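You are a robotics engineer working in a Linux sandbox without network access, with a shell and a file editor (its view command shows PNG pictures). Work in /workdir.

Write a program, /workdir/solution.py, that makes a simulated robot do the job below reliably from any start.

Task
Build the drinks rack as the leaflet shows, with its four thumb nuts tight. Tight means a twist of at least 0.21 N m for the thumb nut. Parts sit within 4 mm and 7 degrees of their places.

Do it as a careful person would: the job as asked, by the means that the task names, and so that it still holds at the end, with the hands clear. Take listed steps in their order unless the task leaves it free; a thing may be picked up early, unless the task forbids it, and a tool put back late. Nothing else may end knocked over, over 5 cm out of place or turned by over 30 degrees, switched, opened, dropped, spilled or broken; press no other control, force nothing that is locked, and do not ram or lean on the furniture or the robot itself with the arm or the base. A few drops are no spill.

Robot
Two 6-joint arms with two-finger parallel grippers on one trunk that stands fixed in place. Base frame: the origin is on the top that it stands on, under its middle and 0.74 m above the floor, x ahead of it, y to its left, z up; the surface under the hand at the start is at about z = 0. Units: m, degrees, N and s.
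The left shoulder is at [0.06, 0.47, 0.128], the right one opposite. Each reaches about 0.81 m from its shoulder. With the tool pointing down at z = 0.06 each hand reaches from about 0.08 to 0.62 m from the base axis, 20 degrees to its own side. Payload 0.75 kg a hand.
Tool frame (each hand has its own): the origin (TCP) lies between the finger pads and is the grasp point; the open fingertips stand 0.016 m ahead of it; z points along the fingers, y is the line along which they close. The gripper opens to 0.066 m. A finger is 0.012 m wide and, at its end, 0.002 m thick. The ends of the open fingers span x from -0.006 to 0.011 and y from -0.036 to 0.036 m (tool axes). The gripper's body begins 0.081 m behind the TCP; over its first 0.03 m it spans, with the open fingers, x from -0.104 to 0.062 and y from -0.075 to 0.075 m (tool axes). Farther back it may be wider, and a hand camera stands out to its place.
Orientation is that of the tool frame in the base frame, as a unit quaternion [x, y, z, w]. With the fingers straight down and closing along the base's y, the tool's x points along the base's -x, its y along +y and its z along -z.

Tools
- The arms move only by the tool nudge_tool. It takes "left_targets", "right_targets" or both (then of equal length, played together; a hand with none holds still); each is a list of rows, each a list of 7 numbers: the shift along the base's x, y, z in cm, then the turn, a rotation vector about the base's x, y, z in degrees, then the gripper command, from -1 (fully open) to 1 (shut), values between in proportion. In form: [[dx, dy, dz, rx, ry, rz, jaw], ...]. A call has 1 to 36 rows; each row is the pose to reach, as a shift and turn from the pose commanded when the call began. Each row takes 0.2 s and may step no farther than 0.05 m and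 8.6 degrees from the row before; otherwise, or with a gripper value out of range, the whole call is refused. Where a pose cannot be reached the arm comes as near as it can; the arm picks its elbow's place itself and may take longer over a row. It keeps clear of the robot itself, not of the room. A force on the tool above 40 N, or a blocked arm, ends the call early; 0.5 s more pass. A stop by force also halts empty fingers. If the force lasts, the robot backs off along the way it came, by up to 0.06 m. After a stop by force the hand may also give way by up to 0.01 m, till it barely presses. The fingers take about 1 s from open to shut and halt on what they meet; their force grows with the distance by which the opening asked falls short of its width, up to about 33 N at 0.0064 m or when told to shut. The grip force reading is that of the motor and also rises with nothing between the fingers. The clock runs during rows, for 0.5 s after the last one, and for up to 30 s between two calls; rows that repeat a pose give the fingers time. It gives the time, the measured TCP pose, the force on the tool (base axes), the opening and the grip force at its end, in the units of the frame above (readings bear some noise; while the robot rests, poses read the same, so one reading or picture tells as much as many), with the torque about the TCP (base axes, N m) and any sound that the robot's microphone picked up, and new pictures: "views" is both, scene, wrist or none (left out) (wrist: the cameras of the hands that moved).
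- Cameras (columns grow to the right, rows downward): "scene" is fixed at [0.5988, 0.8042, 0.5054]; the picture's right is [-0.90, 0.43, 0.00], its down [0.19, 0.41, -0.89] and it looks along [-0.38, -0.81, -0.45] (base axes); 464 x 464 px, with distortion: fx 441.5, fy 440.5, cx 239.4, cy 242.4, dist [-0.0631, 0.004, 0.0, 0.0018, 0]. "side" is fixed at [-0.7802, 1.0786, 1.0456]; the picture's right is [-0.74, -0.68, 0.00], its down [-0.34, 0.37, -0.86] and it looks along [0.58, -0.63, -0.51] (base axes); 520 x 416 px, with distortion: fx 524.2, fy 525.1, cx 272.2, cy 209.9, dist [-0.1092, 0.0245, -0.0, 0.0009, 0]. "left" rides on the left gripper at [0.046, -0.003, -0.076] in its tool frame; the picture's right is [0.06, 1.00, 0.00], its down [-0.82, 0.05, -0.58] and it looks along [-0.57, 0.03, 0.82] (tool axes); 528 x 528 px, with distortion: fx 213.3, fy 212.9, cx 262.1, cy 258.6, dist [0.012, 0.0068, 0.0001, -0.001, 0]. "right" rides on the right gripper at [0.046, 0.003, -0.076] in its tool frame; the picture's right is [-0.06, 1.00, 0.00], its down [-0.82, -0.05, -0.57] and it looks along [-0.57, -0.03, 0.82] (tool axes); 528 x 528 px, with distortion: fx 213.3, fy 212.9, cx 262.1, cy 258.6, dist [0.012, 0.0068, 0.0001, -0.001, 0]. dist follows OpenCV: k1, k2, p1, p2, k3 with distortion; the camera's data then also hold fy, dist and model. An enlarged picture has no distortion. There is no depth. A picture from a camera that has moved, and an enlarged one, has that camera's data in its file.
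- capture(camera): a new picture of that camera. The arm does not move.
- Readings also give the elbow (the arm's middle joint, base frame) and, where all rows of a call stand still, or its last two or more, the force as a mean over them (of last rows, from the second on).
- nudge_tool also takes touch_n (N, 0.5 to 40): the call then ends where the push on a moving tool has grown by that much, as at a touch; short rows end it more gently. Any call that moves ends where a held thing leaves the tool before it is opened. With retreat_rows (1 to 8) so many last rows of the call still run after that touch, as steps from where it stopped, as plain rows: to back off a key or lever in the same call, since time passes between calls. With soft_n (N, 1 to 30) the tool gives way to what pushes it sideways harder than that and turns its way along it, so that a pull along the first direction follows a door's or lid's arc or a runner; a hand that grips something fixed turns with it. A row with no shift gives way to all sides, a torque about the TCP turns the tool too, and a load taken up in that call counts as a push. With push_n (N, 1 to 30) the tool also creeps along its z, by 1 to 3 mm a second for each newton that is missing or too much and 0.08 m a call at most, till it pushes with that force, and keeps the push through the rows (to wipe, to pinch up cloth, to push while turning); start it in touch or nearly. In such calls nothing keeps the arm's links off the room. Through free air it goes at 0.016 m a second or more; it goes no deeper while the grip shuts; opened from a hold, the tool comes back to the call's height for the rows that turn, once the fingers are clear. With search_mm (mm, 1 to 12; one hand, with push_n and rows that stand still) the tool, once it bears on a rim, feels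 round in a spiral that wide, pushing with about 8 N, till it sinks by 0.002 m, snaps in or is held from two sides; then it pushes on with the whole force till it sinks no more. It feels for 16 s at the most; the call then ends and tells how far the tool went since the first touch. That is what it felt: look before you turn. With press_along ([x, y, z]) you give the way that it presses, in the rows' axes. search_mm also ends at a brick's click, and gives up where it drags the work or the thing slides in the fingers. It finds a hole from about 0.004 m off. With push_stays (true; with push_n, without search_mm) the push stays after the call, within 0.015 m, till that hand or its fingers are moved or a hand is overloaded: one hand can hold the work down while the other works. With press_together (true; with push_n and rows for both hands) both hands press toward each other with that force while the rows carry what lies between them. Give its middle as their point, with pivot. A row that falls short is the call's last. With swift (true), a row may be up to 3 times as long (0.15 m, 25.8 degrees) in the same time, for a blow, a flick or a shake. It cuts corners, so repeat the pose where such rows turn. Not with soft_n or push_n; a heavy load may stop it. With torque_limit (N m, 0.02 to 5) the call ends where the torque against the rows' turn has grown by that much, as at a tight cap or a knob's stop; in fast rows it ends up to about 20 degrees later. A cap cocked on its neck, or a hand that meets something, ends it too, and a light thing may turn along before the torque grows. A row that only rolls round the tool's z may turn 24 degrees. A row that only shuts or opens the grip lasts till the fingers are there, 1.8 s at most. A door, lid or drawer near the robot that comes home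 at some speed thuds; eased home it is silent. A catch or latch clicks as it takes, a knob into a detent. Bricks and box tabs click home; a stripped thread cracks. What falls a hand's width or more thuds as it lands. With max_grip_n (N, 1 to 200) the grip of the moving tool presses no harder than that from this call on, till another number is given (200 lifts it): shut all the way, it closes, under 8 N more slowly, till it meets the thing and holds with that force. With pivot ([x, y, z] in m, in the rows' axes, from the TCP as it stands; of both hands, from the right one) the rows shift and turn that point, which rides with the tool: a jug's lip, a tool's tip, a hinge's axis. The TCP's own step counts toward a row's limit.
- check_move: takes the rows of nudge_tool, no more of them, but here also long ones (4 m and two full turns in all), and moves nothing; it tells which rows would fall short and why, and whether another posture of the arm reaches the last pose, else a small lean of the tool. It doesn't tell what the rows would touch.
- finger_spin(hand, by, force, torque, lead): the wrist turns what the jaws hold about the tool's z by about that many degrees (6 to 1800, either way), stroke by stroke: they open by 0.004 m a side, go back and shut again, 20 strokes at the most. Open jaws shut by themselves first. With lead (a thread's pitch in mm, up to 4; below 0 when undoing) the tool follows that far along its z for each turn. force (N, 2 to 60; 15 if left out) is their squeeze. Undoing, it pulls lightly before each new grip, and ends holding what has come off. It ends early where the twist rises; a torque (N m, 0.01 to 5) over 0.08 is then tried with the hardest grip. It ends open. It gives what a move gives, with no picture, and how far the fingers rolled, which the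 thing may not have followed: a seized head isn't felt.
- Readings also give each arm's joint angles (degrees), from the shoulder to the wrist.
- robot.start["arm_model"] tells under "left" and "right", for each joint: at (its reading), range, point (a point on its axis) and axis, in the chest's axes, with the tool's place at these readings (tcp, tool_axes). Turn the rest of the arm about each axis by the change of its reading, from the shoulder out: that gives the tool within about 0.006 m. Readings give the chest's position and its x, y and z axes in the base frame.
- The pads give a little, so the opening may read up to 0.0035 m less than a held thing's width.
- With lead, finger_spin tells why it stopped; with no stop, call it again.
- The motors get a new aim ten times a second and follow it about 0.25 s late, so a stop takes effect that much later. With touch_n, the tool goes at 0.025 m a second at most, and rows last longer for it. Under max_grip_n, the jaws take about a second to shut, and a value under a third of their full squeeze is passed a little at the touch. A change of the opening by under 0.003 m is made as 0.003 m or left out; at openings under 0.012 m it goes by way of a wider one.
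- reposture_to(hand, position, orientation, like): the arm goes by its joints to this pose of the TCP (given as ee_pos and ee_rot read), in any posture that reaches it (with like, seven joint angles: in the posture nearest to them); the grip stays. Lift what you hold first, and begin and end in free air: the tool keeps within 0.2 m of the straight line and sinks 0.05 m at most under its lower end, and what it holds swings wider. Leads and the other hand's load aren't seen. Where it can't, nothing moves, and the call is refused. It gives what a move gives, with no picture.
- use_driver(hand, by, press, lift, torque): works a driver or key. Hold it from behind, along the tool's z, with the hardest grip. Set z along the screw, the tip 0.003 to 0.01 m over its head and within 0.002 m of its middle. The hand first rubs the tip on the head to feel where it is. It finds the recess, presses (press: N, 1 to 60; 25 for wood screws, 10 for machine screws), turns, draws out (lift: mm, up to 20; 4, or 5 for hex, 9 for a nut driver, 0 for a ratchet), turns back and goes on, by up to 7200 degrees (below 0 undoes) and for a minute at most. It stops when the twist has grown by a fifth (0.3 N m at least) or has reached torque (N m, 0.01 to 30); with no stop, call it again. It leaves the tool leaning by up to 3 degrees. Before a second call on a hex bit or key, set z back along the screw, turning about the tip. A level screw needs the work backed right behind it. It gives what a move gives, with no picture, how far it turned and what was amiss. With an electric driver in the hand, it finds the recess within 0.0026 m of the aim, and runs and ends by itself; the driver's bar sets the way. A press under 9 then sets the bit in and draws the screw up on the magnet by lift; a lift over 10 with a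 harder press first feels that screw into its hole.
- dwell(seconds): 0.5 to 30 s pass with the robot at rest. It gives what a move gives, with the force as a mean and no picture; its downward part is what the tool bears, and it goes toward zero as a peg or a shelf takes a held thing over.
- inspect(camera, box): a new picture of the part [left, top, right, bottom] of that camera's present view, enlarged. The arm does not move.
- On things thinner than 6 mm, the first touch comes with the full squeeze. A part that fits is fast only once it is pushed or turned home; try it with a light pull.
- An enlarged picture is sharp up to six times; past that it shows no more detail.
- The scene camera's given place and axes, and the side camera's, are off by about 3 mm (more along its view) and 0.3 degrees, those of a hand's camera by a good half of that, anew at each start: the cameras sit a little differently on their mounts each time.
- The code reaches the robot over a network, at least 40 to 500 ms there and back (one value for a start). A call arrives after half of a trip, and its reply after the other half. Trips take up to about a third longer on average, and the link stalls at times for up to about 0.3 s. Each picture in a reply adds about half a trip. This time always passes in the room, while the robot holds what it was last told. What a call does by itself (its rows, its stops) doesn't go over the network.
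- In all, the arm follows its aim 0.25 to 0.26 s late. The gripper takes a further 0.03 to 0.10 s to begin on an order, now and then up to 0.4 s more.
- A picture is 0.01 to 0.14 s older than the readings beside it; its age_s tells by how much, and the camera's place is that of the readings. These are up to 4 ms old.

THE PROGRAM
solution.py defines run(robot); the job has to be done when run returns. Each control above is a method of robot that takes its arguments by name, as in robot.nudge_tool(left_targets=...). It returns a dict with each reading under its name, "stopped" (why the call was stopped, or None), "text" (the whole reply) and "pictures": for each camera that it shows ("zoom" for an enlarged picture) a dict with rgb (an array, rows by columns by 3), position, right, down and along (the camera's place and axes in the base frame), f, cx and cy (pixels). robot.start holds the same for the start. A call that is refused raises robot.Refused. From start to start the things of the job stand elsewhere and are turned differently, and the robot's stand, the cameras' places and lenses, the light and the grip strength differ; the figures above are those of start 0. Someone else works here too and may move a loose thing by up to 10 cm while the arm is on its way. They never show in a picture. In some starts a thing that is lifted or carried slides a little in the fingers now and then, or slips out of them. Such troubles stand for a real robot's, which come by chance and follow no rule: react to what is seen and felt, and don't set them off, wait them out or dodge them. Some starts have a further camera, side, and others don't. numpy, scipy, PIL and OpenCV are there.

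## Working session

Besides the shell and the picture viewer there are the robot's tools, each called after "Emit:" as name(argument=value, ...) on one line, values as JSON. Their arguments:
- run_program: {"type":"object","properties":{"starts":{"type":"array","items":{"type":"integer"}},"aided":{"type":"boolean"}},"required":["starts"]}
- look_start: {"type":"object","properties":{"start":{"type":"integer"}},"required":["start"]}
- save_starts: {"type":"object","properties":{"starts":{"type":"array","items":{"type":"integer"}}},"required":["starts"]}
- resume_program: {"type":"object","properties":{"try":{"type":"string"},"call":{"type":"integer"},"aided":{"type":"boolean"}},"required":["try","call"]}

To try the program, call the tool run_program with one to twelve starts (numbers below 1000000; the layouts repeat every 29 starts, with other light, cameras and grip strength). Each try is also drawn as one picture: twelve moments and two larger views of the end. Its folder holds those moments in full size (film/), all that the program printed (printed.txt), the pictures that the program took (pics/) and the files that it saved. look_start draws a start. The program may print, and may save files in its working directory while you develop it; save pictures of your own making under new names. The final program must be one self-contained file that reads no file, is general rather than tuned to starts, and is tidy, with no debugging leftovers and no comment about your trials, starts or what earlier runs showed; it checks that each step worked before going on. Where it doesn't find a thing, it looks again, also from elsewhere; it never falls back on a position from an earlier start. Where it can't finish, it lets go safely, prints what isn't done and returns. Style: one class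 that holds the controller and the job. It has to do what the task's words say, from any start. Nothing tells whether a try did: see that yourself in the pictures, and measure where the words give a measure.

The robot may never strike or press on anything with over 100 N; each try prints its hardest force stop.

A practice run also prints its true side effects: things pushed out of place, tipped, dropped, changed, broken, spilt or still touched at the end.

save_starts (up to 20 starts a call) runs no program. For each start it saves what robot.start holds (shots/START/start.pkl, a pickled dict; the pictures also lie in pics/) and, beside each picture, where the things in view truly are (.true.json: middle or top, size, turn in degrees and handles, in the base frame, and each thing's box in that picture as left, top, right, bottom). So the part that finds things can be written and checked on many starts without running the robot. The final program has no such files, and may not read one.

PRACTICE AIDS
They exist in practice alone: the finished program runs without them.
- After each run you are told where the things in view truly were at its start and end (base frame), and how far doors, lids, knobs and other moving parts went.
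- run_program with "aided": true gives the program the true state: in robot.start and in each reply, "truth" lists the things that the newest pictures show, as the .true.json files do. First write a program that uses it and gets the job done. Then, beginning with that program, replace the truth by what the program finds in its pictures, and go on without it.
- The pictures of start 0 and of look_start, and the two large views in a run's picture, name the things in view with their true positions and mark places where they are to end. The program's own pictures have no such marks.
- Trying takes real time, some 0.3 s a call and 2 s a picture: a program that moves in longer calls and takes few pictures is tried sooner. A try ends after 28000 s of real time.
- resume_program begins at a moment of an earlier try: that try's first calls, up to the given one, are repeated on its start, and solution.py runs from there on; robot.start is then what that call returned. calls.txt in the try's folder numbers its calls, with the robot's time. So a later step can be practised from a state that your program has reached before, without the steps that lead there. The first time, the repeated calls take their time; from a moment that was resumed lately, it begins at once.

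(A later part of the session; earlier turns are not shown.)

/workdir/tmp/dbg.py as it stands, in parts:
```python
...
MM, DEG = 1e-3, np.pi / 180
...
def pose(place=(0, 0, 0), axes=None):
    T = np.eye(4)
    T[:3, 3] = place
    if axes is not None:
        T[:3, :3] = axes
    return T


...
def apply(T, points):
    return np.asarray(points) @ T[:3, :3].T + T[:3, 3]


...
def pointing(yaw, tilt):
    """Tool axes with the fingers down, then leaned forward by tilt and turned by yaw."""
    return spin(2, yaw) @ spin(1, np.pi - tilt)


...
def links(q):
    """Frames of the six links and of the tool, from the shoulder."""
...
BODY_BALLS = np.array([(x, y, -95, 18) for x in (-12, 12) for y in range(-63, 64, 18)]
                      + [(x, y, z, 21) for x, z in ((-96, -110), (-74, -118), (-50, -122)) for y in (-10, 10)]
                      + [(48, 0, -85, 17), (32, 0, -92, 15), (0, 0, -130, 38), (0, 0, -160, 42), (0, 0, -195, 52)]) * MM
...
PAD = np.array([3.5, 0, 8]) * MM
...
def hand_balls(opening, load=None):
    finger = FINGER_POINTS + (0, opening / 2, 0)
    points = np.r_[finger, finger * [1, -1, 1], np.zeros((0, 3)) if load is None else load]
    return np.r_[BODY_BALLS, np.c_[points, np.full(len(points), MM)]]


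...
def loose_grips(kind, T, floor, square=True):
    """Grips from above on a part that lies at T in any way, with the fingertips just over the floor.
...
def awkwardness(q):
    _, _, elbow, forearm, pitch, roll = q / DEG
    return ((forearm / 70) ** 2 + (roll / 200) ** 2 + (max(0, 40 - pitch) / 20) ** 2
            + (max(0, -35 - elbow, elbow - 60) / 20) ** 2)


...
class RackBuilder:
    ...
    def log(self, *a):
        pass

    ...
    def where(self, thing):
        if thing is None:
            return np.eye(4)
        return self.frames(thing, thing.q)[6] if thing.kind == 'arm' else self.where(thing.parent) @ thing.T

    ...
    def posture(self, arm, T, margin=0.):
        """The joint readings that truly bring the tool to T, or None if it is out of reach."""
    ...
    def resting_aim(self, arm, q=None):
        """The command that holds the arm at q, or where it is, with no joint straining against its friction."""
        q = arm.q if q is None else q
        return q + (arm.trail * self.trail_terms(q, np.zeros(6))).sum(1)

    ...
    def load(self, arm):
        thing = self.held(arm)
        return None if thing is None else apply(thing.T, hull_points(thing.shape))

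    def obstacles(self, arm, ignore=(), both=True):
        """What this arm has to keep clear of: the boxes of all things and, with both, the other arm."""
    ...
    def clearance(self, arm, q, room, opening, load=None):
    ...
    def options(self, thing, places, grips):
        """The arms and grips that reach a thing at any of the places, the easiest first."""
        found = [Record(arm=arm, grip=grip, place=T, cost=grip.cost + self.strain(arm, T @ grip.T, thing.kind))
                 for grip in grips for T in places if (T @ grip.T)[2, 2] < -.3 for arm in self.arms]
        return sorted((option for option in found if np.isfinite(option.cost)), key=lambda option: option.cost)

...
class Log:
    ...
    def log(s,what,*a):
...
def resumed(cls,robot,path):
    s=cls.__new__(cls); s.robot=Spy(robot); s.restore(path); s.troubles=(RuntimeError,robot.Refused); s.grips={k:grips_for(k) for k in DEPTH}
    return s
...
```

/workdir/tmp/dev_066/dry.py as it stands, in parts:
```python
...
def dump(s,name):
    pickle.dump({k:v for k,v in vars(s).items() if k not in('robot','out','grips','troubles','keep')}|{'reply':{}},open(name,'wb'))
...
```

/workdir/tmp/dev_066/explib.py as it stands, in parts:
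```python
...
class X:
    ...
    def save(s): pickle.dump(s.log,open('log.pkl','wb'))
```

Emit:
run_program(starts=[6], aided=true)

```text
start 6: the program ran to its end; ended at 350 s after 788 calls; force stops 0; side effects: none; picture: runs/082_start6/film.png
truly, at the start (base frame, m): upper deck middle [0.394, 0.258, 0.015], turned 5.0 degrees; rack post middle [0.445, -0.303, 0.091], turned -90.0 degrees; bay divider middle [0.245, -0.312, 0.033], turned -90.0 degrees; rack post middle [0.445, -0.361, 0.091], turned -90.0 degrees; bay divider middle [0.245, -0.364, 0.033], turned -90.0 degrees; rack post middle [0.445, -0.419, 0.091], turned -90.0 degrees; bay divider middle [0.245, -0.416, 0.033], turned -90.0 degrees; rack post middle [0.445, -0.477, 0.091], turned -90.0 degrees; bay divider middle [0.245, -0.468, 0.033], turned -90.0 degrees; red bay tag middle [0.174, 0.041, 0.015], turned -33.0 degrees; orange bay tag middle [0.023, -0.262, 0.015], turned -31.0 degrees; yellow bay tag middle [0.055, 0.353, 0.015], turned -31.0 degrees; green bay tag middle [0.124, -0.106, 0.015], turned 133.0 degrees; blue bay tag middle [0.182, -0.232, 0.015], turned -138.0 degrees; purple bay tag middle [0.201, -0.08, 0.015], turned 58.0 degrees; drinks sign middle [0.355, -0.39, 0.038], turned -90.0 degrees
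truly, at the end (base frame, m): upper deck middle [0.394, 0.258, 0.015], turned 5.0 degrees; rack post middle [0.445, -0.303, 0.091], turned -90.0 degrees; bay divider middle [0.245, -0.312, 0.033], turned -90.0 degrees; rack post middle [0.445, -0.361, 0.091], turned -90.0 degrees; bay divider middle [0.245, -0.364, 0.033], turned -90.0 degrees; rack post middle [0.445, -0.419, 0.091], turned -90.0 degrees; bay divider middle [0.245, -0.416, 0.033], turned -90.0 degrees; rack post middle [0.445, -0.477, 0.091], turned -90.0 degrees; bay divider middle [0.245, -0.468, 0.033], turned -90.0 degrees; red bay tag middle [0.174, 0.041, 0.015], turned -33.0 degrees; orange bay tag middle [0.023, -0.262, 0.015], turned -31.0 degrees; yellow bay tag middle [0.055, 0.353, 0.015], turned -31.0 degrees; green bay tag middle [0.124, -0.106, 0.015], turned 133.0 degrees; blue bay tag middle [0.182, -0.232, 0.015], turned -138.0 degrees; purple bay tag middle [0.201, -0.08, 0.015], turned 58.0 degrees; drinks sign middle [0.355, -0.39, 0.038], turned -90.0 degrees
```

```bash
cd /workdir && cut -c1-1500 runs/082_start6/out.txt | head -8
```

```text
  16.5 #6 {'stopped': None, 'text': "left hand would fall short: row 22, 23, 24, 25, 26, 27, 28, 29, 30, 31, 32, 33, 34, 35 (row 22: the arm would meet the robot's body; short by 0.005 m and 0.0 degrees; no clear posture reaches the last pose from here)", 'left hand would fall short': "row 22, 23, 24, 25, 26, 27, 28, 29, 30, 31, 32, 33, 34, 35 (row 22: the arm would meet the robot's body; short by 0.005 m and 0.0 degrees; no clear posture reaches the last pose from here)", 'truth': [{'name': 'upper deck', 'centre': [0.394, 0.258, 0.015], 'size': [0.324, 0.15, 0.03], 'yaw': 5.0, 'tilt': 0, 'foot_top_z': [0.0, 0.03]}, {'name': 'rack post',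 'centre': [0.445, -0.303, 0.091], 'size': [0.02, 0.02, 0.166], 'yaw': -90.0, 'tilt': 0, 'foot_top_z': [0.008, 0.174]}, {'name': 'bay divider', 'centre': [0.245, -0.312, 0.033], 'size': [0.005, 0.08, 0.05], 'yaw': -90.0, 'tilt': 0, 'foot_top_z': [0.008, 0.058]}, {'name': 'rack post', 'centre': [0.445, -0.361, 0.091], 'size': [0.02, 0.02, 0.166], 'yaw': -90.0, 'tilt': 0, 'foot_top_z': [0.008, 0.174]}, {'name': 'bay divider', 'centre': [0.245, -0.364, 0.033], 'size': [0.005, 0.08, 0.05], 'yaw': -90.0, 'tilt': 0, 'foot_top_z': [0.008, 0.058]}, {'name': 'rack post', 'centre': [0.445, -0.419, 0.091], 'size': [0.02, 0.02, 0.166], 'yaw': -90.0, 'tilt': 0, 'foot_top_z': [0.008, 0.174]}, {'name': 'bay divider', 'centre': [0.245, -0.416, 0.033], 'size': [0.005, 0.08, 0.05], 'yaw': -90.0, 'tilt': 0, 'foot_top_z': [0.008, 0.058]}, {'name': 'rack post', 'c
  16.5 #6 {'stopped': None, 'text': "left hand would fall short: row 20, 21, 22, 23, 24, 25, 26, 27, 28, 29, 30, 31, 32, 33, 34, 35 (row 20: the arm would meet the robot's body; short by 0.005 m and 0.0 degrees; no clear posture reaches the last pose from here)", 'left hand would fall short': "row 20, 21, 22, 23, 24, 25, 26, 27, 28, 29, 30, 31, 32, 33, 34, 35 (row 20: the arm would meet the robot's body; short by 0.005 m and 0.0 degrees; no clear posture reaches the last pose from here)", 'truth': [{'name': 'upper deck', 'centre': [0.394, 0.258, 0.015], 'size': [0.324, 0.15, 0.03], 'yaw': 5.0, 'tilt': 0, 'foot_top_z': [0.0, 0.03]}, {'name': 'rack post', 'centre': [0.445, -0.303, 0.091], 'size': [0.02, 0.02, 0.166], 'yaw': -90.0, 'tilt': 0, 'foot_top_z': [0.008, 0.174]}, {'name': 'bay divider', 'centre': [0.245, -0.312, 0.033], 'size': [0.005, 0.08, 0.05], 'yaw': -90.0, 'tilt': 0, 'foot_top_z': [0.008, 0.058]}, {'name': 'rack post',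 'centre': [0.445, -0.361, 0.091], 'size': [0.02, 0.02, 0.166], 'yaw': -90.0, 'tilt': 0, 'foot_top_z': [0.008, 0.174]}, {'name': 'bay divider', 'centre': [0.245, -0.364, 0.033], 'size': [0.005, 0.08, 0.05], 'yaw': -90.0, 'tilt': 0, 'foot_top_z': [0.008, 0.058]}, {'name': 'rack post', 'centre': [0.445, -0.419, 0.091], 'size': [0.02, 0.02, 0.166], 'yaw': -90.0, 'tilt': 0, 'foot_top_z': [0.008, 0.174]}, {'name': 'bay divider', 'centre': [0.245, -0.416, 0.033], 'size': [0.005, 0.08, 0.05], 'yaw': -90.0, 'tilt': 0, 'foot_top_z': [0.008, 0.058]}, {'name':
  16.5 #6 {'stopped': None, 'text': "left hand would fall short: row 26, 27, 28, 29, 30, 31, 32, 33, 34, 35 (row 26: the arm would meet the robot's body; short by 0.004 m and 0.0 degrees; no clear posture reaches the last pose from here)", 'left hand would fall short': "row 26, 27, 28, 29, 30, 31, 32, 33, 34, 35 (row 26: the arm would meet the robot's body; short by 0.004 m and 0.0 degrees; no clear posture reaches the last pose from here)", 'truth': [{'name': 'upper deck', 'centre': [0.394, 0.258, 0.015], 'size': [0.324, 0.15, 0.03], 'yaw': 5.0, 'tilt': 0, 'foot_top_z': [0.0, 0.03]}, {'name': 'rack post', 'centre': [0.445, -0.303, 0.091], 'size': [0.02, 0.02, 0.166], 'yaw': -90.0, 'tilt': 0, 'foot_top_z': [0.008, 0.174]}, {'name': 'bay divider', 'centre': [0.245, -0.312, 0.033], 'size': [0.005, 0.08, 0.05], 'yaw': -90.0, 'tilt': 0, 'foot_top_z': [0.008, 0.058]}, {'name': 'rack post', 'centre': [0.445, -0.361, 0.091], 'size': [0.02, 0.02, 0.166], 'yaw': -90.0, 'tilt': 0, 'foot_top_z': [0.008, 0.174]}, {'name': 'bay divider', 'centre': [0.245, -0.364, 0.033], 'size': [0.005, 0.08, 0.05], 'yaw': -90.0, 'tilt': 0, 'foot_top_z': [0.008, 0.058]}, {'name': 'rack post', 'centre': [0.445, -0.419, 0.091], 'size': [0.02, 0.02, 0.166],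 'yaw': -90.0, 'tilt': 0, 'foot_top_z': [0.008, 0.174]}, {'name': 'bay divider', 'centre': [0.245, -0.416, 0.033], 'size': [0.005, 0.08, 0.05], 'yaw': -90.0, 'tilt': 0, 'foot_top_z': [0.008, 0.058]}, {'name': 'rack post', 'centre': [0.445, -0.477, 0.091], 
 128.8 #7 {'stopped': None, 'text': "left hand would fall short: row 22, 23, 24, 25, 26, 27, 28, 29, 30, 31, 32, 33, 34, 35 (row 22: the arm would meet the robot's body; short by 0.004 m and 0.0 degrees; no clear posture reaches the last pose from here)", 'left hand would fall short': "row 22, 23, 24, 25, 26, 27, 28, 29, 30, 31, 32, 33, 34, 35 (row 22: the arm would meet the robot's body; short by 0.004 m and 0.0 degrees; no clear posture reaches the last pose from here)", 'truth': [{'name': 'upper deck', 'centre': [0.394, 0.258, 0.015], 'size': [0.324, 0.15, 0.03], 'yaw': 5.0, 'tilt': 0, 'foot_top_z': [0.0, 0.03]}, {'name': 'rack post', 'centre': [0.445, -0.303, 0.091], 'size': [0.02, 0.02, 0.166], 'yaw': -90.0, 'tilt': 0, 'foot_top_z': [0.008, 0.174]}, {'name': 'bay divider', 'centre': [0.245, -0.312, 0.033], 'size': [0.005, 0.08, 0.05], 'yaw': -90.0, 'tilt': 0, 'foot_top_z': [0.008, 0.058]}, {'name': 'rack post', 'centre': [0.445, -0.361, 0.091], 'size': [0.02, 0.02, 0.166], 'yaw': -90.0, 'tilt': 0, 'foot_top_z': [0.008, 0.174]}, {'name': 'bay divider', 'centre': [0.245, -0.364, 0.033], 'size': [0.005, 0.08, 0.05], 'yaw': -90.0, 'tilt': 0, 'foot_top_z': [0.008, 0.058]}, {'name': 'rack post', 'centre': [0.445, -0.419, 0.091], 'size': [0.02, 0.02, 0.166], 'yaw': -90.0, 'tilt': 0, 'foot_top_z': [0.008, 0.174]}, {'name': 'bay divider', 'centre': [0.245, -0.416, 0.033], 'size': [0.005, 0.08, 0.05], 'yaw': -90.0, 'tilt': 0, 'foot_top_z': [0.008, 0.058]}, {'name': 'rack post', 'c
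 128.8 #7 {'stopped': None, 'text': "left hand would fall short: row 27, 28, 29, 30, 31, 32, 33, 34, 35 (row 27: the arm would meet the robot's body; short by 0.003 m and 0.0 degrees; no clear posture reaches the last pose from here)", 'left hand would fall short': "row 27, 28, 29, 30, 31, 32, 33, 34, 35 (row 27: the arm would meet the robot's body; short by 0.003 m and 0.0 degrees; no clear posture reaches the last pose from here)", 'truth': [{'name': 'upper deck', 'centre': [0.394, 0.258, 0.015], 'size': [0.324, 0.15, 0.03], 'yaw': 5.0, 'tilt': 0, 'foot_top_z': [0.0, 0.03]}, {'name': 'rack post', 'centre': [0.445, -0.303, 0.091], 'size': [0.02, 0.02, 0.166], 'yaw': -90.0, 'tilt': 0, 'foot_top_z': [0.008, 0.174]}, {'name': 'bay divider', 'centre': [0.245, -0.312, 0.033], 'size': [0.005, 0.08, 0.05], 'yaw': -90.0, 'tilt': 0, 'foot_top_z': [0.008, 0.058]}, {'name': 'rack post', 'centre': [0.445, -0.361, 0.091], 'size': [0.02, 0.02, 0.166], 'yaw': -90.0, 'tilt': 0, 'foot_top_z': [0.008, 0.174]}, {'name': 'bay divider', 'centre': [0.245, -0.364, 0.033], 'size': [0.005, 0.08, 0.05], 'yaw': -90.0, 'tilt': 0, 'foot_top_z': [0.008, 0.058]}, {'name': 'rack post', 'centre': [0.445, -0.419, 0.091], 'size': [0.02, 0.02, 0.166], 'yaw': -90.0, 'tilt': 0, 'foot_top_z': [0.008, 0.174]}, {'name': 'bay divider', 'centre': [0.245, -0.416, 0.033], 'size': [0.005, 0.08, 0.05], 'yaw': -90.0, 'tilt': 0, 'foot_top_z': [0.008, 0.058]}, {'name': 'rack post', 'centre': [0.445, -0.477, 0.091], 'size': 
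 128.8 #7 {'stopped': None, 'text': "left hand would fall short: row 14, 15, 16, 17, 18, 19, 20, 21, 22, 23, 24, 25, 26, 27, 28, 29, 30, 31, 32, 33, 34, 35 (row 14: the arm would meet the robot's body; short by 0.005 m and 0.0 degrees; no clear posture reaches the last pose from here)", 'left hand would fall short': "row 14, 15, 16, 17, 18, 19, 20, 21, 22, 23, 24, 25, 26, 27, 28, 29, 30, 31, 32, 33, 34, 35 (row 14: the arm would meet the robot's body; short by 0.005 m and 0.0 degrees; no clear posture reaches the last pose from here)", 'truth': [{'name': 'upper deck', 'centre': [0.394, 0.258, 0.015], 'size': [0.324, 0.15, 0.03], 'yaw': 5.0, 'tilt': 0, 'foot_top_z': [0.0, 0.03]}, {'name': 'rack post', 'centre': [0.445, -0.303, 0.091], 'size': [0.02, 0.02, 0.166], 'yaw': -90.0, 'tilt': 0, 'foot_top_z': [0.008, 0.174]}, {'name': 'bay divider', 'centre': [0.245, -0.312, 0.033], 'size': [0.005, 0.08, 0.05], 'yaw': -90.0, 'tilt': 0, 'foot_top_z': [0.008, 0.058]}, {'name': 'rack post', 'centre': [0.445, -0.361, 0.091], 'size': [0.02, 0.02, 0.166], 'yaw': -90.0, 'tilt': 0, 'foot_top_z': [0.008, 0.174]}, {'name': 'bay divider', 'centre': [0.245, -0.364, 0.033], 'size': [0.005, 0.08, 0.05], 'yaw': -90.0, 'tilt': 0, 'foot_top_z': [0.008, 0.058]}, {'name': 'rack post', 'centre': [0.445, -0.419, 0.091], 'size': [0.02, 0.02, 0.166], 'yaw': -90.0, 'tilt': 0, 'foot_top_z': [0.008, 0.174]}, {'name': 'bay divider', 'centre': [0.245, -0.416, 0.033], 'size': [0.005, 0.08, 0.05], 'yaw': -90.0, 't
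 240.2 #8 {'stopped': None, 'text': "left hand would fall short: row 9, 10, 11, 12, 13, 14, 15, 16, 17, 18, 19, 20, 21, 22, 23, 24, 25, 26, 27, 28, 29, 30, 31, 32, 33, 34, 35 (row 9: the arm would meet the robot's body; short by 0.003 m and 0.0 degrees; no clear posture reaches the last pose from here)", 'left hand would fall short': "row 9, 10, 11, 12, 13, 14, 15, 16, 17, 18, 19, 20, 21, 22, 23, 24, 25, 26, 27, 28, 29, 30, 31, 32, 33, 34, 35 (row 9: the arm would meet the robot's body; short by 0.003 m and 0.0 degrees; no clear posture reaches the last pose from here)", 'truth': [{'name': 'upper deck', 'centre': [0.394, 0.258, 0.015], 'size': [0.324, 0.15, 0.03], 'yaw': 5.0, 'tilt': 0, 'foot_top_z': [0.0, 0.03]}, {'name': 'rack post', 'centre': [0.445, -0.303, 0.091], 'size': [0.02, 0.02, 0.166], 'yaw': -90.0, 'tilt': 0, 'foot_top_z': [0.008, 0.174]}, {'name': 'bay divider', 'centre': [0.245, -0.312, 0.033], 'size': [0.005, 0.08, 0.05], 'yaw': -90.0, 'tilt': 0, 'foot_top_z': [0.008, 0.058]}, {'name': 'rack post', 'centre': [0.445, -0.361, 0.091], 'size': [0.02, 0.02, 0.166], 'yaw': -90.0, 'tilt': 0, 'foot_top_z': [0.008, 0.174]}, {'name': 'bay divider', 'centre': [0.245, -0.364, 0.033], 'size': [0.005, 0.08, 0.05], 'yaw': -90.0, 'tilt': 0, 'foot_top_z': [0.008, 0.058]}, {'name': 'rack post', 'centre': [0.445, -0.419, 0.091], 'size': [0.02, 0.02, 0.166], 'yaw': -90.0, 'tilt': 0, 'foot_top_z': [0.008, 0.174]}, {'name': 'bay divider', 'centre': [0.245, -0.416, 0.033], 'size': [
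 240.2 #8 {'stopped': None, 'text': "left hand would fall short: row 23, 24, 25, 26, 27, 28, 29, 30, 31, 32, 33, 34, 35 (row 23: the arm would meet the robot's body; short by 0.005 m and 0.0 degrees; no clear posture reaches the last pose from here)", 'left hand would fall short': "row 23, 24, 25, 26, 27, 28, 29, 30, 31, 32, 33, 34, 35 (row 23: the arm would meet the robot's body; short by 0.005 m and 0.0 degrees; no clear posture reaches the last pose from here)", 'truth': [{'name': 'upper deck', 'centre': [0.394, 0.258, 0.015], 'size': [0.324, 0.15, 0.03], 'yaw': 5.0, 'tilt': 0, 'foot_top_z': [0.0, 0.03]}, {'name': 'rack post', 'centre': [0.445, -0.303, 0.091], 'size': [0.02, 0.02, 0.166], 'yaw': -90.0, 'tilt': 0, 'foot_top_z': [0.008, 0.174]}, {'name': 'bay divider', 'centre': [0.245, -0.312, 0.033], 'size': [0.005, 0.08, 0.05], 'yaw': -90.0, 'tilt': 0, 'foot_top_z': [0.008, 0.058]}, {'name': 'rack post', 'centre': [0.445, -0.361, 0.091], 'size': [0.02, 0.02, 0.166], 'yaw': -90.0, 'tilt': 0, 'foot_top_z': [0.008, 0.174]}, {'name': 'bay divider', 'centre': [0.245, -0.364, 0.033], 'size': [0.005, 0.08, 0.05], 'yaw': -90.0, 'tilt': 0, 'foot_top_z': [0.008, 0.058]}, {'name': 'rack post', 'centre': [0.445, -0.419, 0.091], 'size': [0.02, 0.02, 0.166], 'yaw': -90.0, 'tilt': 0, 'foot_top_z': [0.008, 0.174]}, {'name': 'bay divider', 'centre': [0.245, -0.416, 0.033], 'size': [0.005, 0.08, 0.05], 'yaw': -90.0, 'tilt': 0, 'foot_top_z': [0.008, 0.058]}, {'name': 'rack post', 'centre': 
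```

```bash
cd /workdir && cat > tmp/g6.py <<'E'
import sys; sys.path.insert(0,'/workdir/tmp')
from dbg import *
import re
out,sh=pickle.load(open('/workdir/runs/082_start6/cm.pkl','rb')); D=[]
for op,az,z,qs,t in out:
    m=re.search(r"\(row (\d+): the arm would meet the robot's body; short by ([\d.]+)",t)
    if not m: continue
    k=int(m[1])-3
    if k<2 or float(m[2])>.0065: continue
    T=pose(sh)@links(qs[k])[6]; o=np.array([np.cos(az),np.sin(az),0]); T[:3,3]+=o*float(m[2])
    P=apply(T,hand_balls(op)[len(BODY_BALLS):,:3]); r=np.hypot(*(P-sh)[:,:2].T); j=r.argmin()
    lean=np.degrees(np.arcsin(-T[:3,2]@o)); D.append((op*1000,np.degrees(az),z*1000,lean,r[j]*1000,P[j,2]*1000,hand_balls(op)[len(BODY_BALLS)+j,2]*1000,np.degrees(np.arctan2(*(P[j]-sh)[1::-1])),T[:3,0]@o))
D=np.array(D); print(len(out),len(D)); np.save('/workdir/tmp/g6.npy',D)
for op in (0,20,46):
    print('op',op)
    for lo,hi in((-20,5),(5,15),(15,25),(25,40),(40,70)):
        m=(D[:,0]==op)&(D[:,3]>=lo)&(D[:,3]<hi)
        if m.any(): print('  lean',lo,hi,m.sum(),np.percentile(D[m,4],[0,10,50,90,100]).round(1))
g=D[D[:,3]>20]
for a in range(-130,-20,8):
    m=(g[:,7]>=a)&(g[:,7]<a+8)
    if m.any(): print('az',a,m.sum(),np.percentile(g[m,4],[0,10,50,90,100]).round(1))
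for a in range(0,60,6):
    m=(g[:,5]>=a)&(g[:,5]<a+6)
    if m.any(): print('z',a,m.sum(),np.percentile(g[m,4],[0,10,50,90,100]).round(1))
E
python3 tmp/g6.py
```

```text
780 730
op 0
  lean -20 5 29 [ 92.2  98.1 110.2 115.  123.2]
  lean 5 15 53 [ 89.6 102.  110.6 117.  121.3]
  lean 15 25 36 [101.7 104.6 114.1 117.4 120.7]
  lean 25 40 60 [ 96.5 100.6 109.3 114.9 116.9]
  lean 40 70 65 [ 94.  101.1 109.  116.8 117.7]
op 20
  lean -20 5 38 [ 98.1 101.3 109.  114.8 116.6]
  lean 5 15 46 [ 95.5 102.7 110.8 118.  119.5]
  lean 15 25 46 [102.8 106.7 113.1 118.2 123.8]
  lean 25 40 66 [ 96.9 102.6 110.5 116.3 119.2]
  lean 40 70 51 [100.  103.2 112.5 117.5 118.4]
op 46
  lean -20 5 18 [ 91.5  95.9 103.7 114.8 117.8]
  lean 5 15 62 [ 99.3 104.5 111.6 118.6 123. ]
  lean 15 25 44 [100.2 106.9 113.4 117.4 120.5]
  lean 25 40 50 [ 97.7 105.2 112.5 115.4 118.5]
  lean 40 70 66 [100.8 105.4 112.7 117.3 124.9]
az -130 9 [113.1 113.4 113.9 115.5 116.5]
az -122 31 [103.3 107.2 114.8 116.9 124.9]
az -114 33 [ 99.5 108.3 114.4 115.5 117.9]
az -106 35 [107.3 109.8 113.  114.5 115. ]
az -98 41 [ 98.8 103.8 110.1 112.5 115.9]
az -90 37 [ 98.9 103.  106.8 108.9 110.3]
az -82 26 [ 94.   97.7 100.8 103.5 105. ]
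az -74 43 [ 96.5 101.4 104.3 108.1 111.7]
az -66 36 [ 99.4 103.4 108.8 111.  115.6]
az -58 32 [ 99.4 106.8 112.4 114.4 115.5]
az -50 26 [103.5 113.1 115.3 116.9 119.3]
az -42 42 [104.9 109.1 117.1 118.6 123.4]
az -34 20 [110.  115.5 117.  118.4 118.8]
az -26 2 [111.2 111.9 115.1 118.3 119. ]
z 6 8 [ 98.4 100.6 105.  106.  106.3]
z 12 29 [ 96.9  99.5 107.1 112.3 115.8]
z 18 33 [ 94.   99.  107.3 114.  117. ]
z 24 41 [ 96.5 102.2 108.8 113.8 115.9]
z 30 50 [ 98.1 102.8 111.  116.6 118.7]
z 36 51 [ 99.6 106.3 112.3 117.2 123.4]
z 42 72 [ 99.7 104.2 113.3 117.6 119.2]
z 48 53 [100.3 105.1 113.9 116.9 119.3]
z 54 31 [102.4 103.5 111.5 117.2 124.9]
```

```bash
cd /workdir && cat > tmp/g7.py <<'E'
import sys; sys.path.insert(0,'/workdir/tmp')
from dbg import *
import re
from scipy.optimize import least_squares
out,sh=pickle.load(open('/workdir/runs/082_start6/cm.pkl','rb')); Ts=[];O=[]
for op,az,z,qs,t in out:
    m=re.search(r"\(row (\d+): the arm would meet the robot's body; short by ([\d.]+)",t)
    if not m: continue
    k=int(m[1])-3
    if k<2 or float(m[2])>.0065: continue
    T=pose(sh*[0,0,1])@links(qs[k])[6]; o=np.array([np.cos(az),np.sin(az),0]); T[:3,3]+=o*float(m[2]); Ts.append(T); O.append(op)
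Ts=np.array(Ts); O=np.array(O)*1000; R=Ts[:,:3,:3]; P=Ts[:,:3,3]*1000
def gap(x,R,P,O,K,soft=.5):
    B=x[:4*K].reshape(K,4); F=x[4*K:].reshape(-1,4)
    L=np.concatenate([(F[None,:,:3]+O[:,None,None]*[0,.5,0])*[1,sg,1] for sg in(1,-1)],1); r=np.r_[F[:,3],F[:,3]]
    W=np.einsum('nij,nkj->nki',R,L)+P[:,None]
    d=np.linalg.norm(W[:,:,None]-B[None,None,:,:3],axis=3)-r[None,:,None]-B[:,3]
    d=d.reshape(len(P),-1); m=d.min(1)
    return m-soft*np.log(np.exp(-(d-m[:,None])/soft).sum(1))
if __name__=='__main__':
    rng=np.random.default_rng(0); best=None
    for K,nf in((2,2),(3,3),(4,3),(4,4),(3,4)):
      for rep in range(2):
        a=np.linspace(-135,-30,K)*DEG
        x=np.r_[np.c_[50*np.cos(a),50*np.sin(a),[40]*K,[60]*K].ravel(),np.c_[[4]*nf,np.linspace(1,20,nf),np.linspace(8,-70,nf),np.linspace(7,20,nf)].ravel()]
        x=x+rng.normal(size=len(x))*3*rep; x0=x.copy()
        f=least_squares(lambda x:np.r_[gap(x,R,P,O,K),.01*(x-x0)],x,loss='soft_l1',f_scale=.7,max_nfev=80)
        g=gap(f.x,R,P,O,K); print(K,nf,round(f.cost),np.percentile(np.abs(g),[50,90,99]).round(2))
        if best is None or f.cost<best[0]: best=f.cost,K,f.x
    print(best[2].reshape(-1,4).round(1)); pickle.dump(best,open('/workdir/tmp/guard.pkl','wb'))
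E
python3 tmp/g7.py
```

```text
2 2 695 [1.38 4.2  7.01]
2 2 695 [1.37 4.21 7.  ]
3 3 693 [1.38 4.16 7.1 ]
3 3 420 [0.96 2.72 4.66]
4 3 697 [1.4  4.17 7.09]
4 3 648 [1.38 3.8  5.91]
4 4 449 [1.02 2.77 4.73]
4 4 695 [1.38 4.15 7.  ]
3 4 424 [0.97 2.71 4.74]
3 4 697 [1.36 4.19 7.14]
[[-18.2 -40.6  54.3  60.1]
 [-18.2 -33.7  67.9  66.3]
 [ 35.9 -23.   59.   65.4]
 [  3.2   0.2   7.5  20.4]
 [ 19.2  20.1 -40.1  17.9]
 [-18.6  19.5 -37.4  17.7]]
```

```bash
cd /workdir && cat > tmp/p7.py <<'E'
import sys; sys.path.insert(0,'/workdir/tmp')
import dbg; from dbg import *
import g7
_,K,x=pickle.load(open('/workdir/tmp/guard.pkl','rb'))
class R: start={}; Refused=Exception
def gg(s,arm,q,op):
    T=pose(arm.shoulder*[0,0,1])@links(s.resting_aim(arm,q))[6]
    return float(g7.gap(x,T[None,:3,:3],T[None,:3,3]*1000,np.array([op*1000]),K)[0])
for path in sys.argv[1:]:
    s=resumed(X,R(),path); s.log=lambda *a:None
    tag=next(t for t in s.everything if t.kind=='yellow'); here=s.where(tag); arm=s.left
    room=s.obstacles(arm,[tag],both=False); room.guarded=False
    out=[]
    for yaw,tilt,shift,z in product((0,180),range(-70,71,10),(0,-7,-10,-14,-17),(12,16,20,25)):
        axes=pointing((yaw+90)*DEG,tilt*DEG)
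        T=here@pose(np.array((0,shift,z))*MM-axes@PAD,axes); q=s.posture(arm,T,3*DEG)
        if q is None: continue
        out.append((round(gg(s,arm,q,.02),1),round(float(s.clearance(arm,q,room,.02))*1000,1),yaw,tilt,shift,z,round(float(awkwardness(q)),1)))
    for sh in (0,-7,-10,-14,-17):
        for o in sorted([o for o in out if o[4]==sh and o[1]>0],reverse=True)[:4]: print('  ',o)
    takes=s.options(tag,[here],loose_grips('yellow',here,0,False)); L=[]
    for t in takes:
        q=s.posture(t.arm,here@t.grip.T); g=gg(s,t.arm,q,t.grip.width+.01)
        y=t.grip.T[:3,1]
        L.append((round(g,1),t.grip.tilt,round(t.grip.width*1000),round(np.degrees(np.arctan2(y[0],y[1]))%180),(apply(t.grip.T,PAD)*1000).round().tolist()))
    for o in sorted(L,reverse=True)[:16]: print(o)
E
python3 tmp/p7.py runs/081_start267/state1421.pkl runs/048_start122/state1310.pkl
```

```text
   (-7.4, 5.2, 180, -40, 0, 20, 0.1)
   (-7.8, 4.3, 180, -40, 0, 16, 0.1)
   (-8.1, 0.7, 180, -40, 0, 12, 0.1)
   (-8.5, 3.7, 180, -50, 0, 25, 0.1)
   (-3.2, 3.7, 180, -50, -7, 25, 0.1)
   (-3.6, 10.6, 180, -40, -7, 25, 0.1)
   (-3.8, 8.8, 180, -40, -7, 20, 0.1)
   (-4.3, 5.3, 180, -40, -7, 16, 0.1)
   (-0.9, 3.7, 180, -50, -10, 25, 0.1)
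   (-1.5, 12.0, 180, -40, -10, 25, 0.1)
   (-2.1, 9.3, 180, -40, -10, 20, 0.1)
   (-2.7, 5.3, 180, -40, -10, 16, 0.1)
   (2.4, 3.7, 180, -50, -14, 25, 0.1)
   (1.0, 13.8, 180, -40, -14, 25, 0.1)
   (0.1, 9.3, 180, -40, -14, 20, 0.1)
   (-0.4, 5.3, 180, -40, -14, 16, 0.1)
   (4.8, 3.7, 180, -50, -17, 25, 0.1)
   (2.8, 14.3, 180, -40, -17, 25, 0.1)
   (1.9, 9.3, 180, -40, -17, 20, 0.1)
   (1.4, 5.3, 180, -40, -17, 16, 0.1)
(9.5, 50, 33, 135, [0.0, -10.0, 15.0])
(9.3, 35, 33, 135, [0.0, -10.0, 15.0])
(7.7, 50, 28, 120, [-0.0, -10.0, 15.0])
(7.3, 35, 28, 120, [-0.0, -10.0, 15.0])
(4.9, 20, 33, 135, [0.0, -10.0, 15.0])
(4.4, 50, 37, 150, [0.0, -10.0, 15.0])
(4.3, 50, 33, 135, [-0.0, -0.0, 15.0])
(4.1, 35, 37, 150, [0.0, -10.0, 15.0])
(4.1, 35, 33, 135, [0.0, 0.0, 15.0])
(3.6, 50, 20, 105, [-0.0, -10.0, 15.0])
(2.4, 20, 37, 150, [0.0, -10.0, 15.0])
(1.4, 50, 12, 90, [0.0, -10.0, 15.0])
(-0.3, 50, 28, 120, [0.0, 0.0, 15.0])
(-0.4, 35, 28, 120, [0.0, 0.0, 15.0])
(-0.6, 50, 37, 150, [0.0, 0.0, 15.0])
(-0.7, 35, 37, 150, [0.0, 0.0, 15.0])
   (-4.1, 3.6, 180, -50, 0, 25, 0.1)
   (-4.8, 9.1, 180, -40, 0, 25, 0.1)
   (-5.3, 6.9, 180, -40, 0, 20, 0.1)
   (-5.7, 4.9, 180, -40, 0, 16, 0.1)
   (1.1, 3.6, 180, -50, -7, 25, 0.1)
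   (-1.0, 12.1, 180, -40, -7, 25, 0.1)
   (-1.8, 9.3, 180, -40, -7, 20, 0.1)
   (-2.2, 5.3, 180, -40, -7, 16, 0.1)
   (3.5, 3.6, 180, -50, -10, 25, 0.1)
   (0.7, 13.4, 180, -40, -10, 25, 0.1)
   (-0.1, 9.3, 180, -40, -10, 20, 0.1)
   (-0.6, 5.3, 180, -40, -10, 16, 0.1)
   (6.6, 3.6, 180, -50, -14, 25, 0.1)
   (2.9, 14.3, 180, -40, -14, 25, 0.1)
   (2.2, 9.3, 180, -40, -14, 20, 0.1)
   (1.8, 5.3, 180, -40, -14, 16, 0.1)
   (8.9, 3.6, 180, -50, -17, 25, 0.1)
   (4.7, 14.3, 180, -40, -17, 25, 0.1)
   (4.0, 9.3, 180, -40, -17, 20, 0.1)
   (3.6, 5.3, 180, -40, -17, 16, 0.1)
(13.3, 50, 33, 135, [-0.0, -10.0, 15.0])
(12.9, 35, 33, 135, [0.0, -10.0, 15.0])
(11.3, 50, 28, 120, [-0.0, -10.0, 15.0])
(9.7, 35, 28, 120, [0.0, -10.0, 15.0])
(8.1, 50, 33, 135, [0.0, -0.0, 15.0])
(7.9, 50, 37, 150, [-0.0, -10.0, 15.0])
(7.8, 35, 33, 135, [0.0, -0.0, 15.0])
(7.7, 50, 20, 105, [0.0, -10.0, 15.0])
(7.5, 35, 37, 150, [0.0, -10.0, 15.0])
(6.7, 20, 33, 135, [0.0, -10.0, 15.0])
(4.8, 20, 37, 150, [-0.0, -10.0, 15.0])
(3.7, 50, 12, 90, [-0.0, -10.0, 15.0])
(3.4, 50, 28, 120, [-0.0, -0.0, 15.0])
(3.1, 50, 37, 150, [-0.0, -0.0, 15.0])
(2.9, 35, 28, 120, [0.0, -0.0, 15.0])
(2.8, 35, 37, 150, [0.0, -0.0, 15.0])
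```

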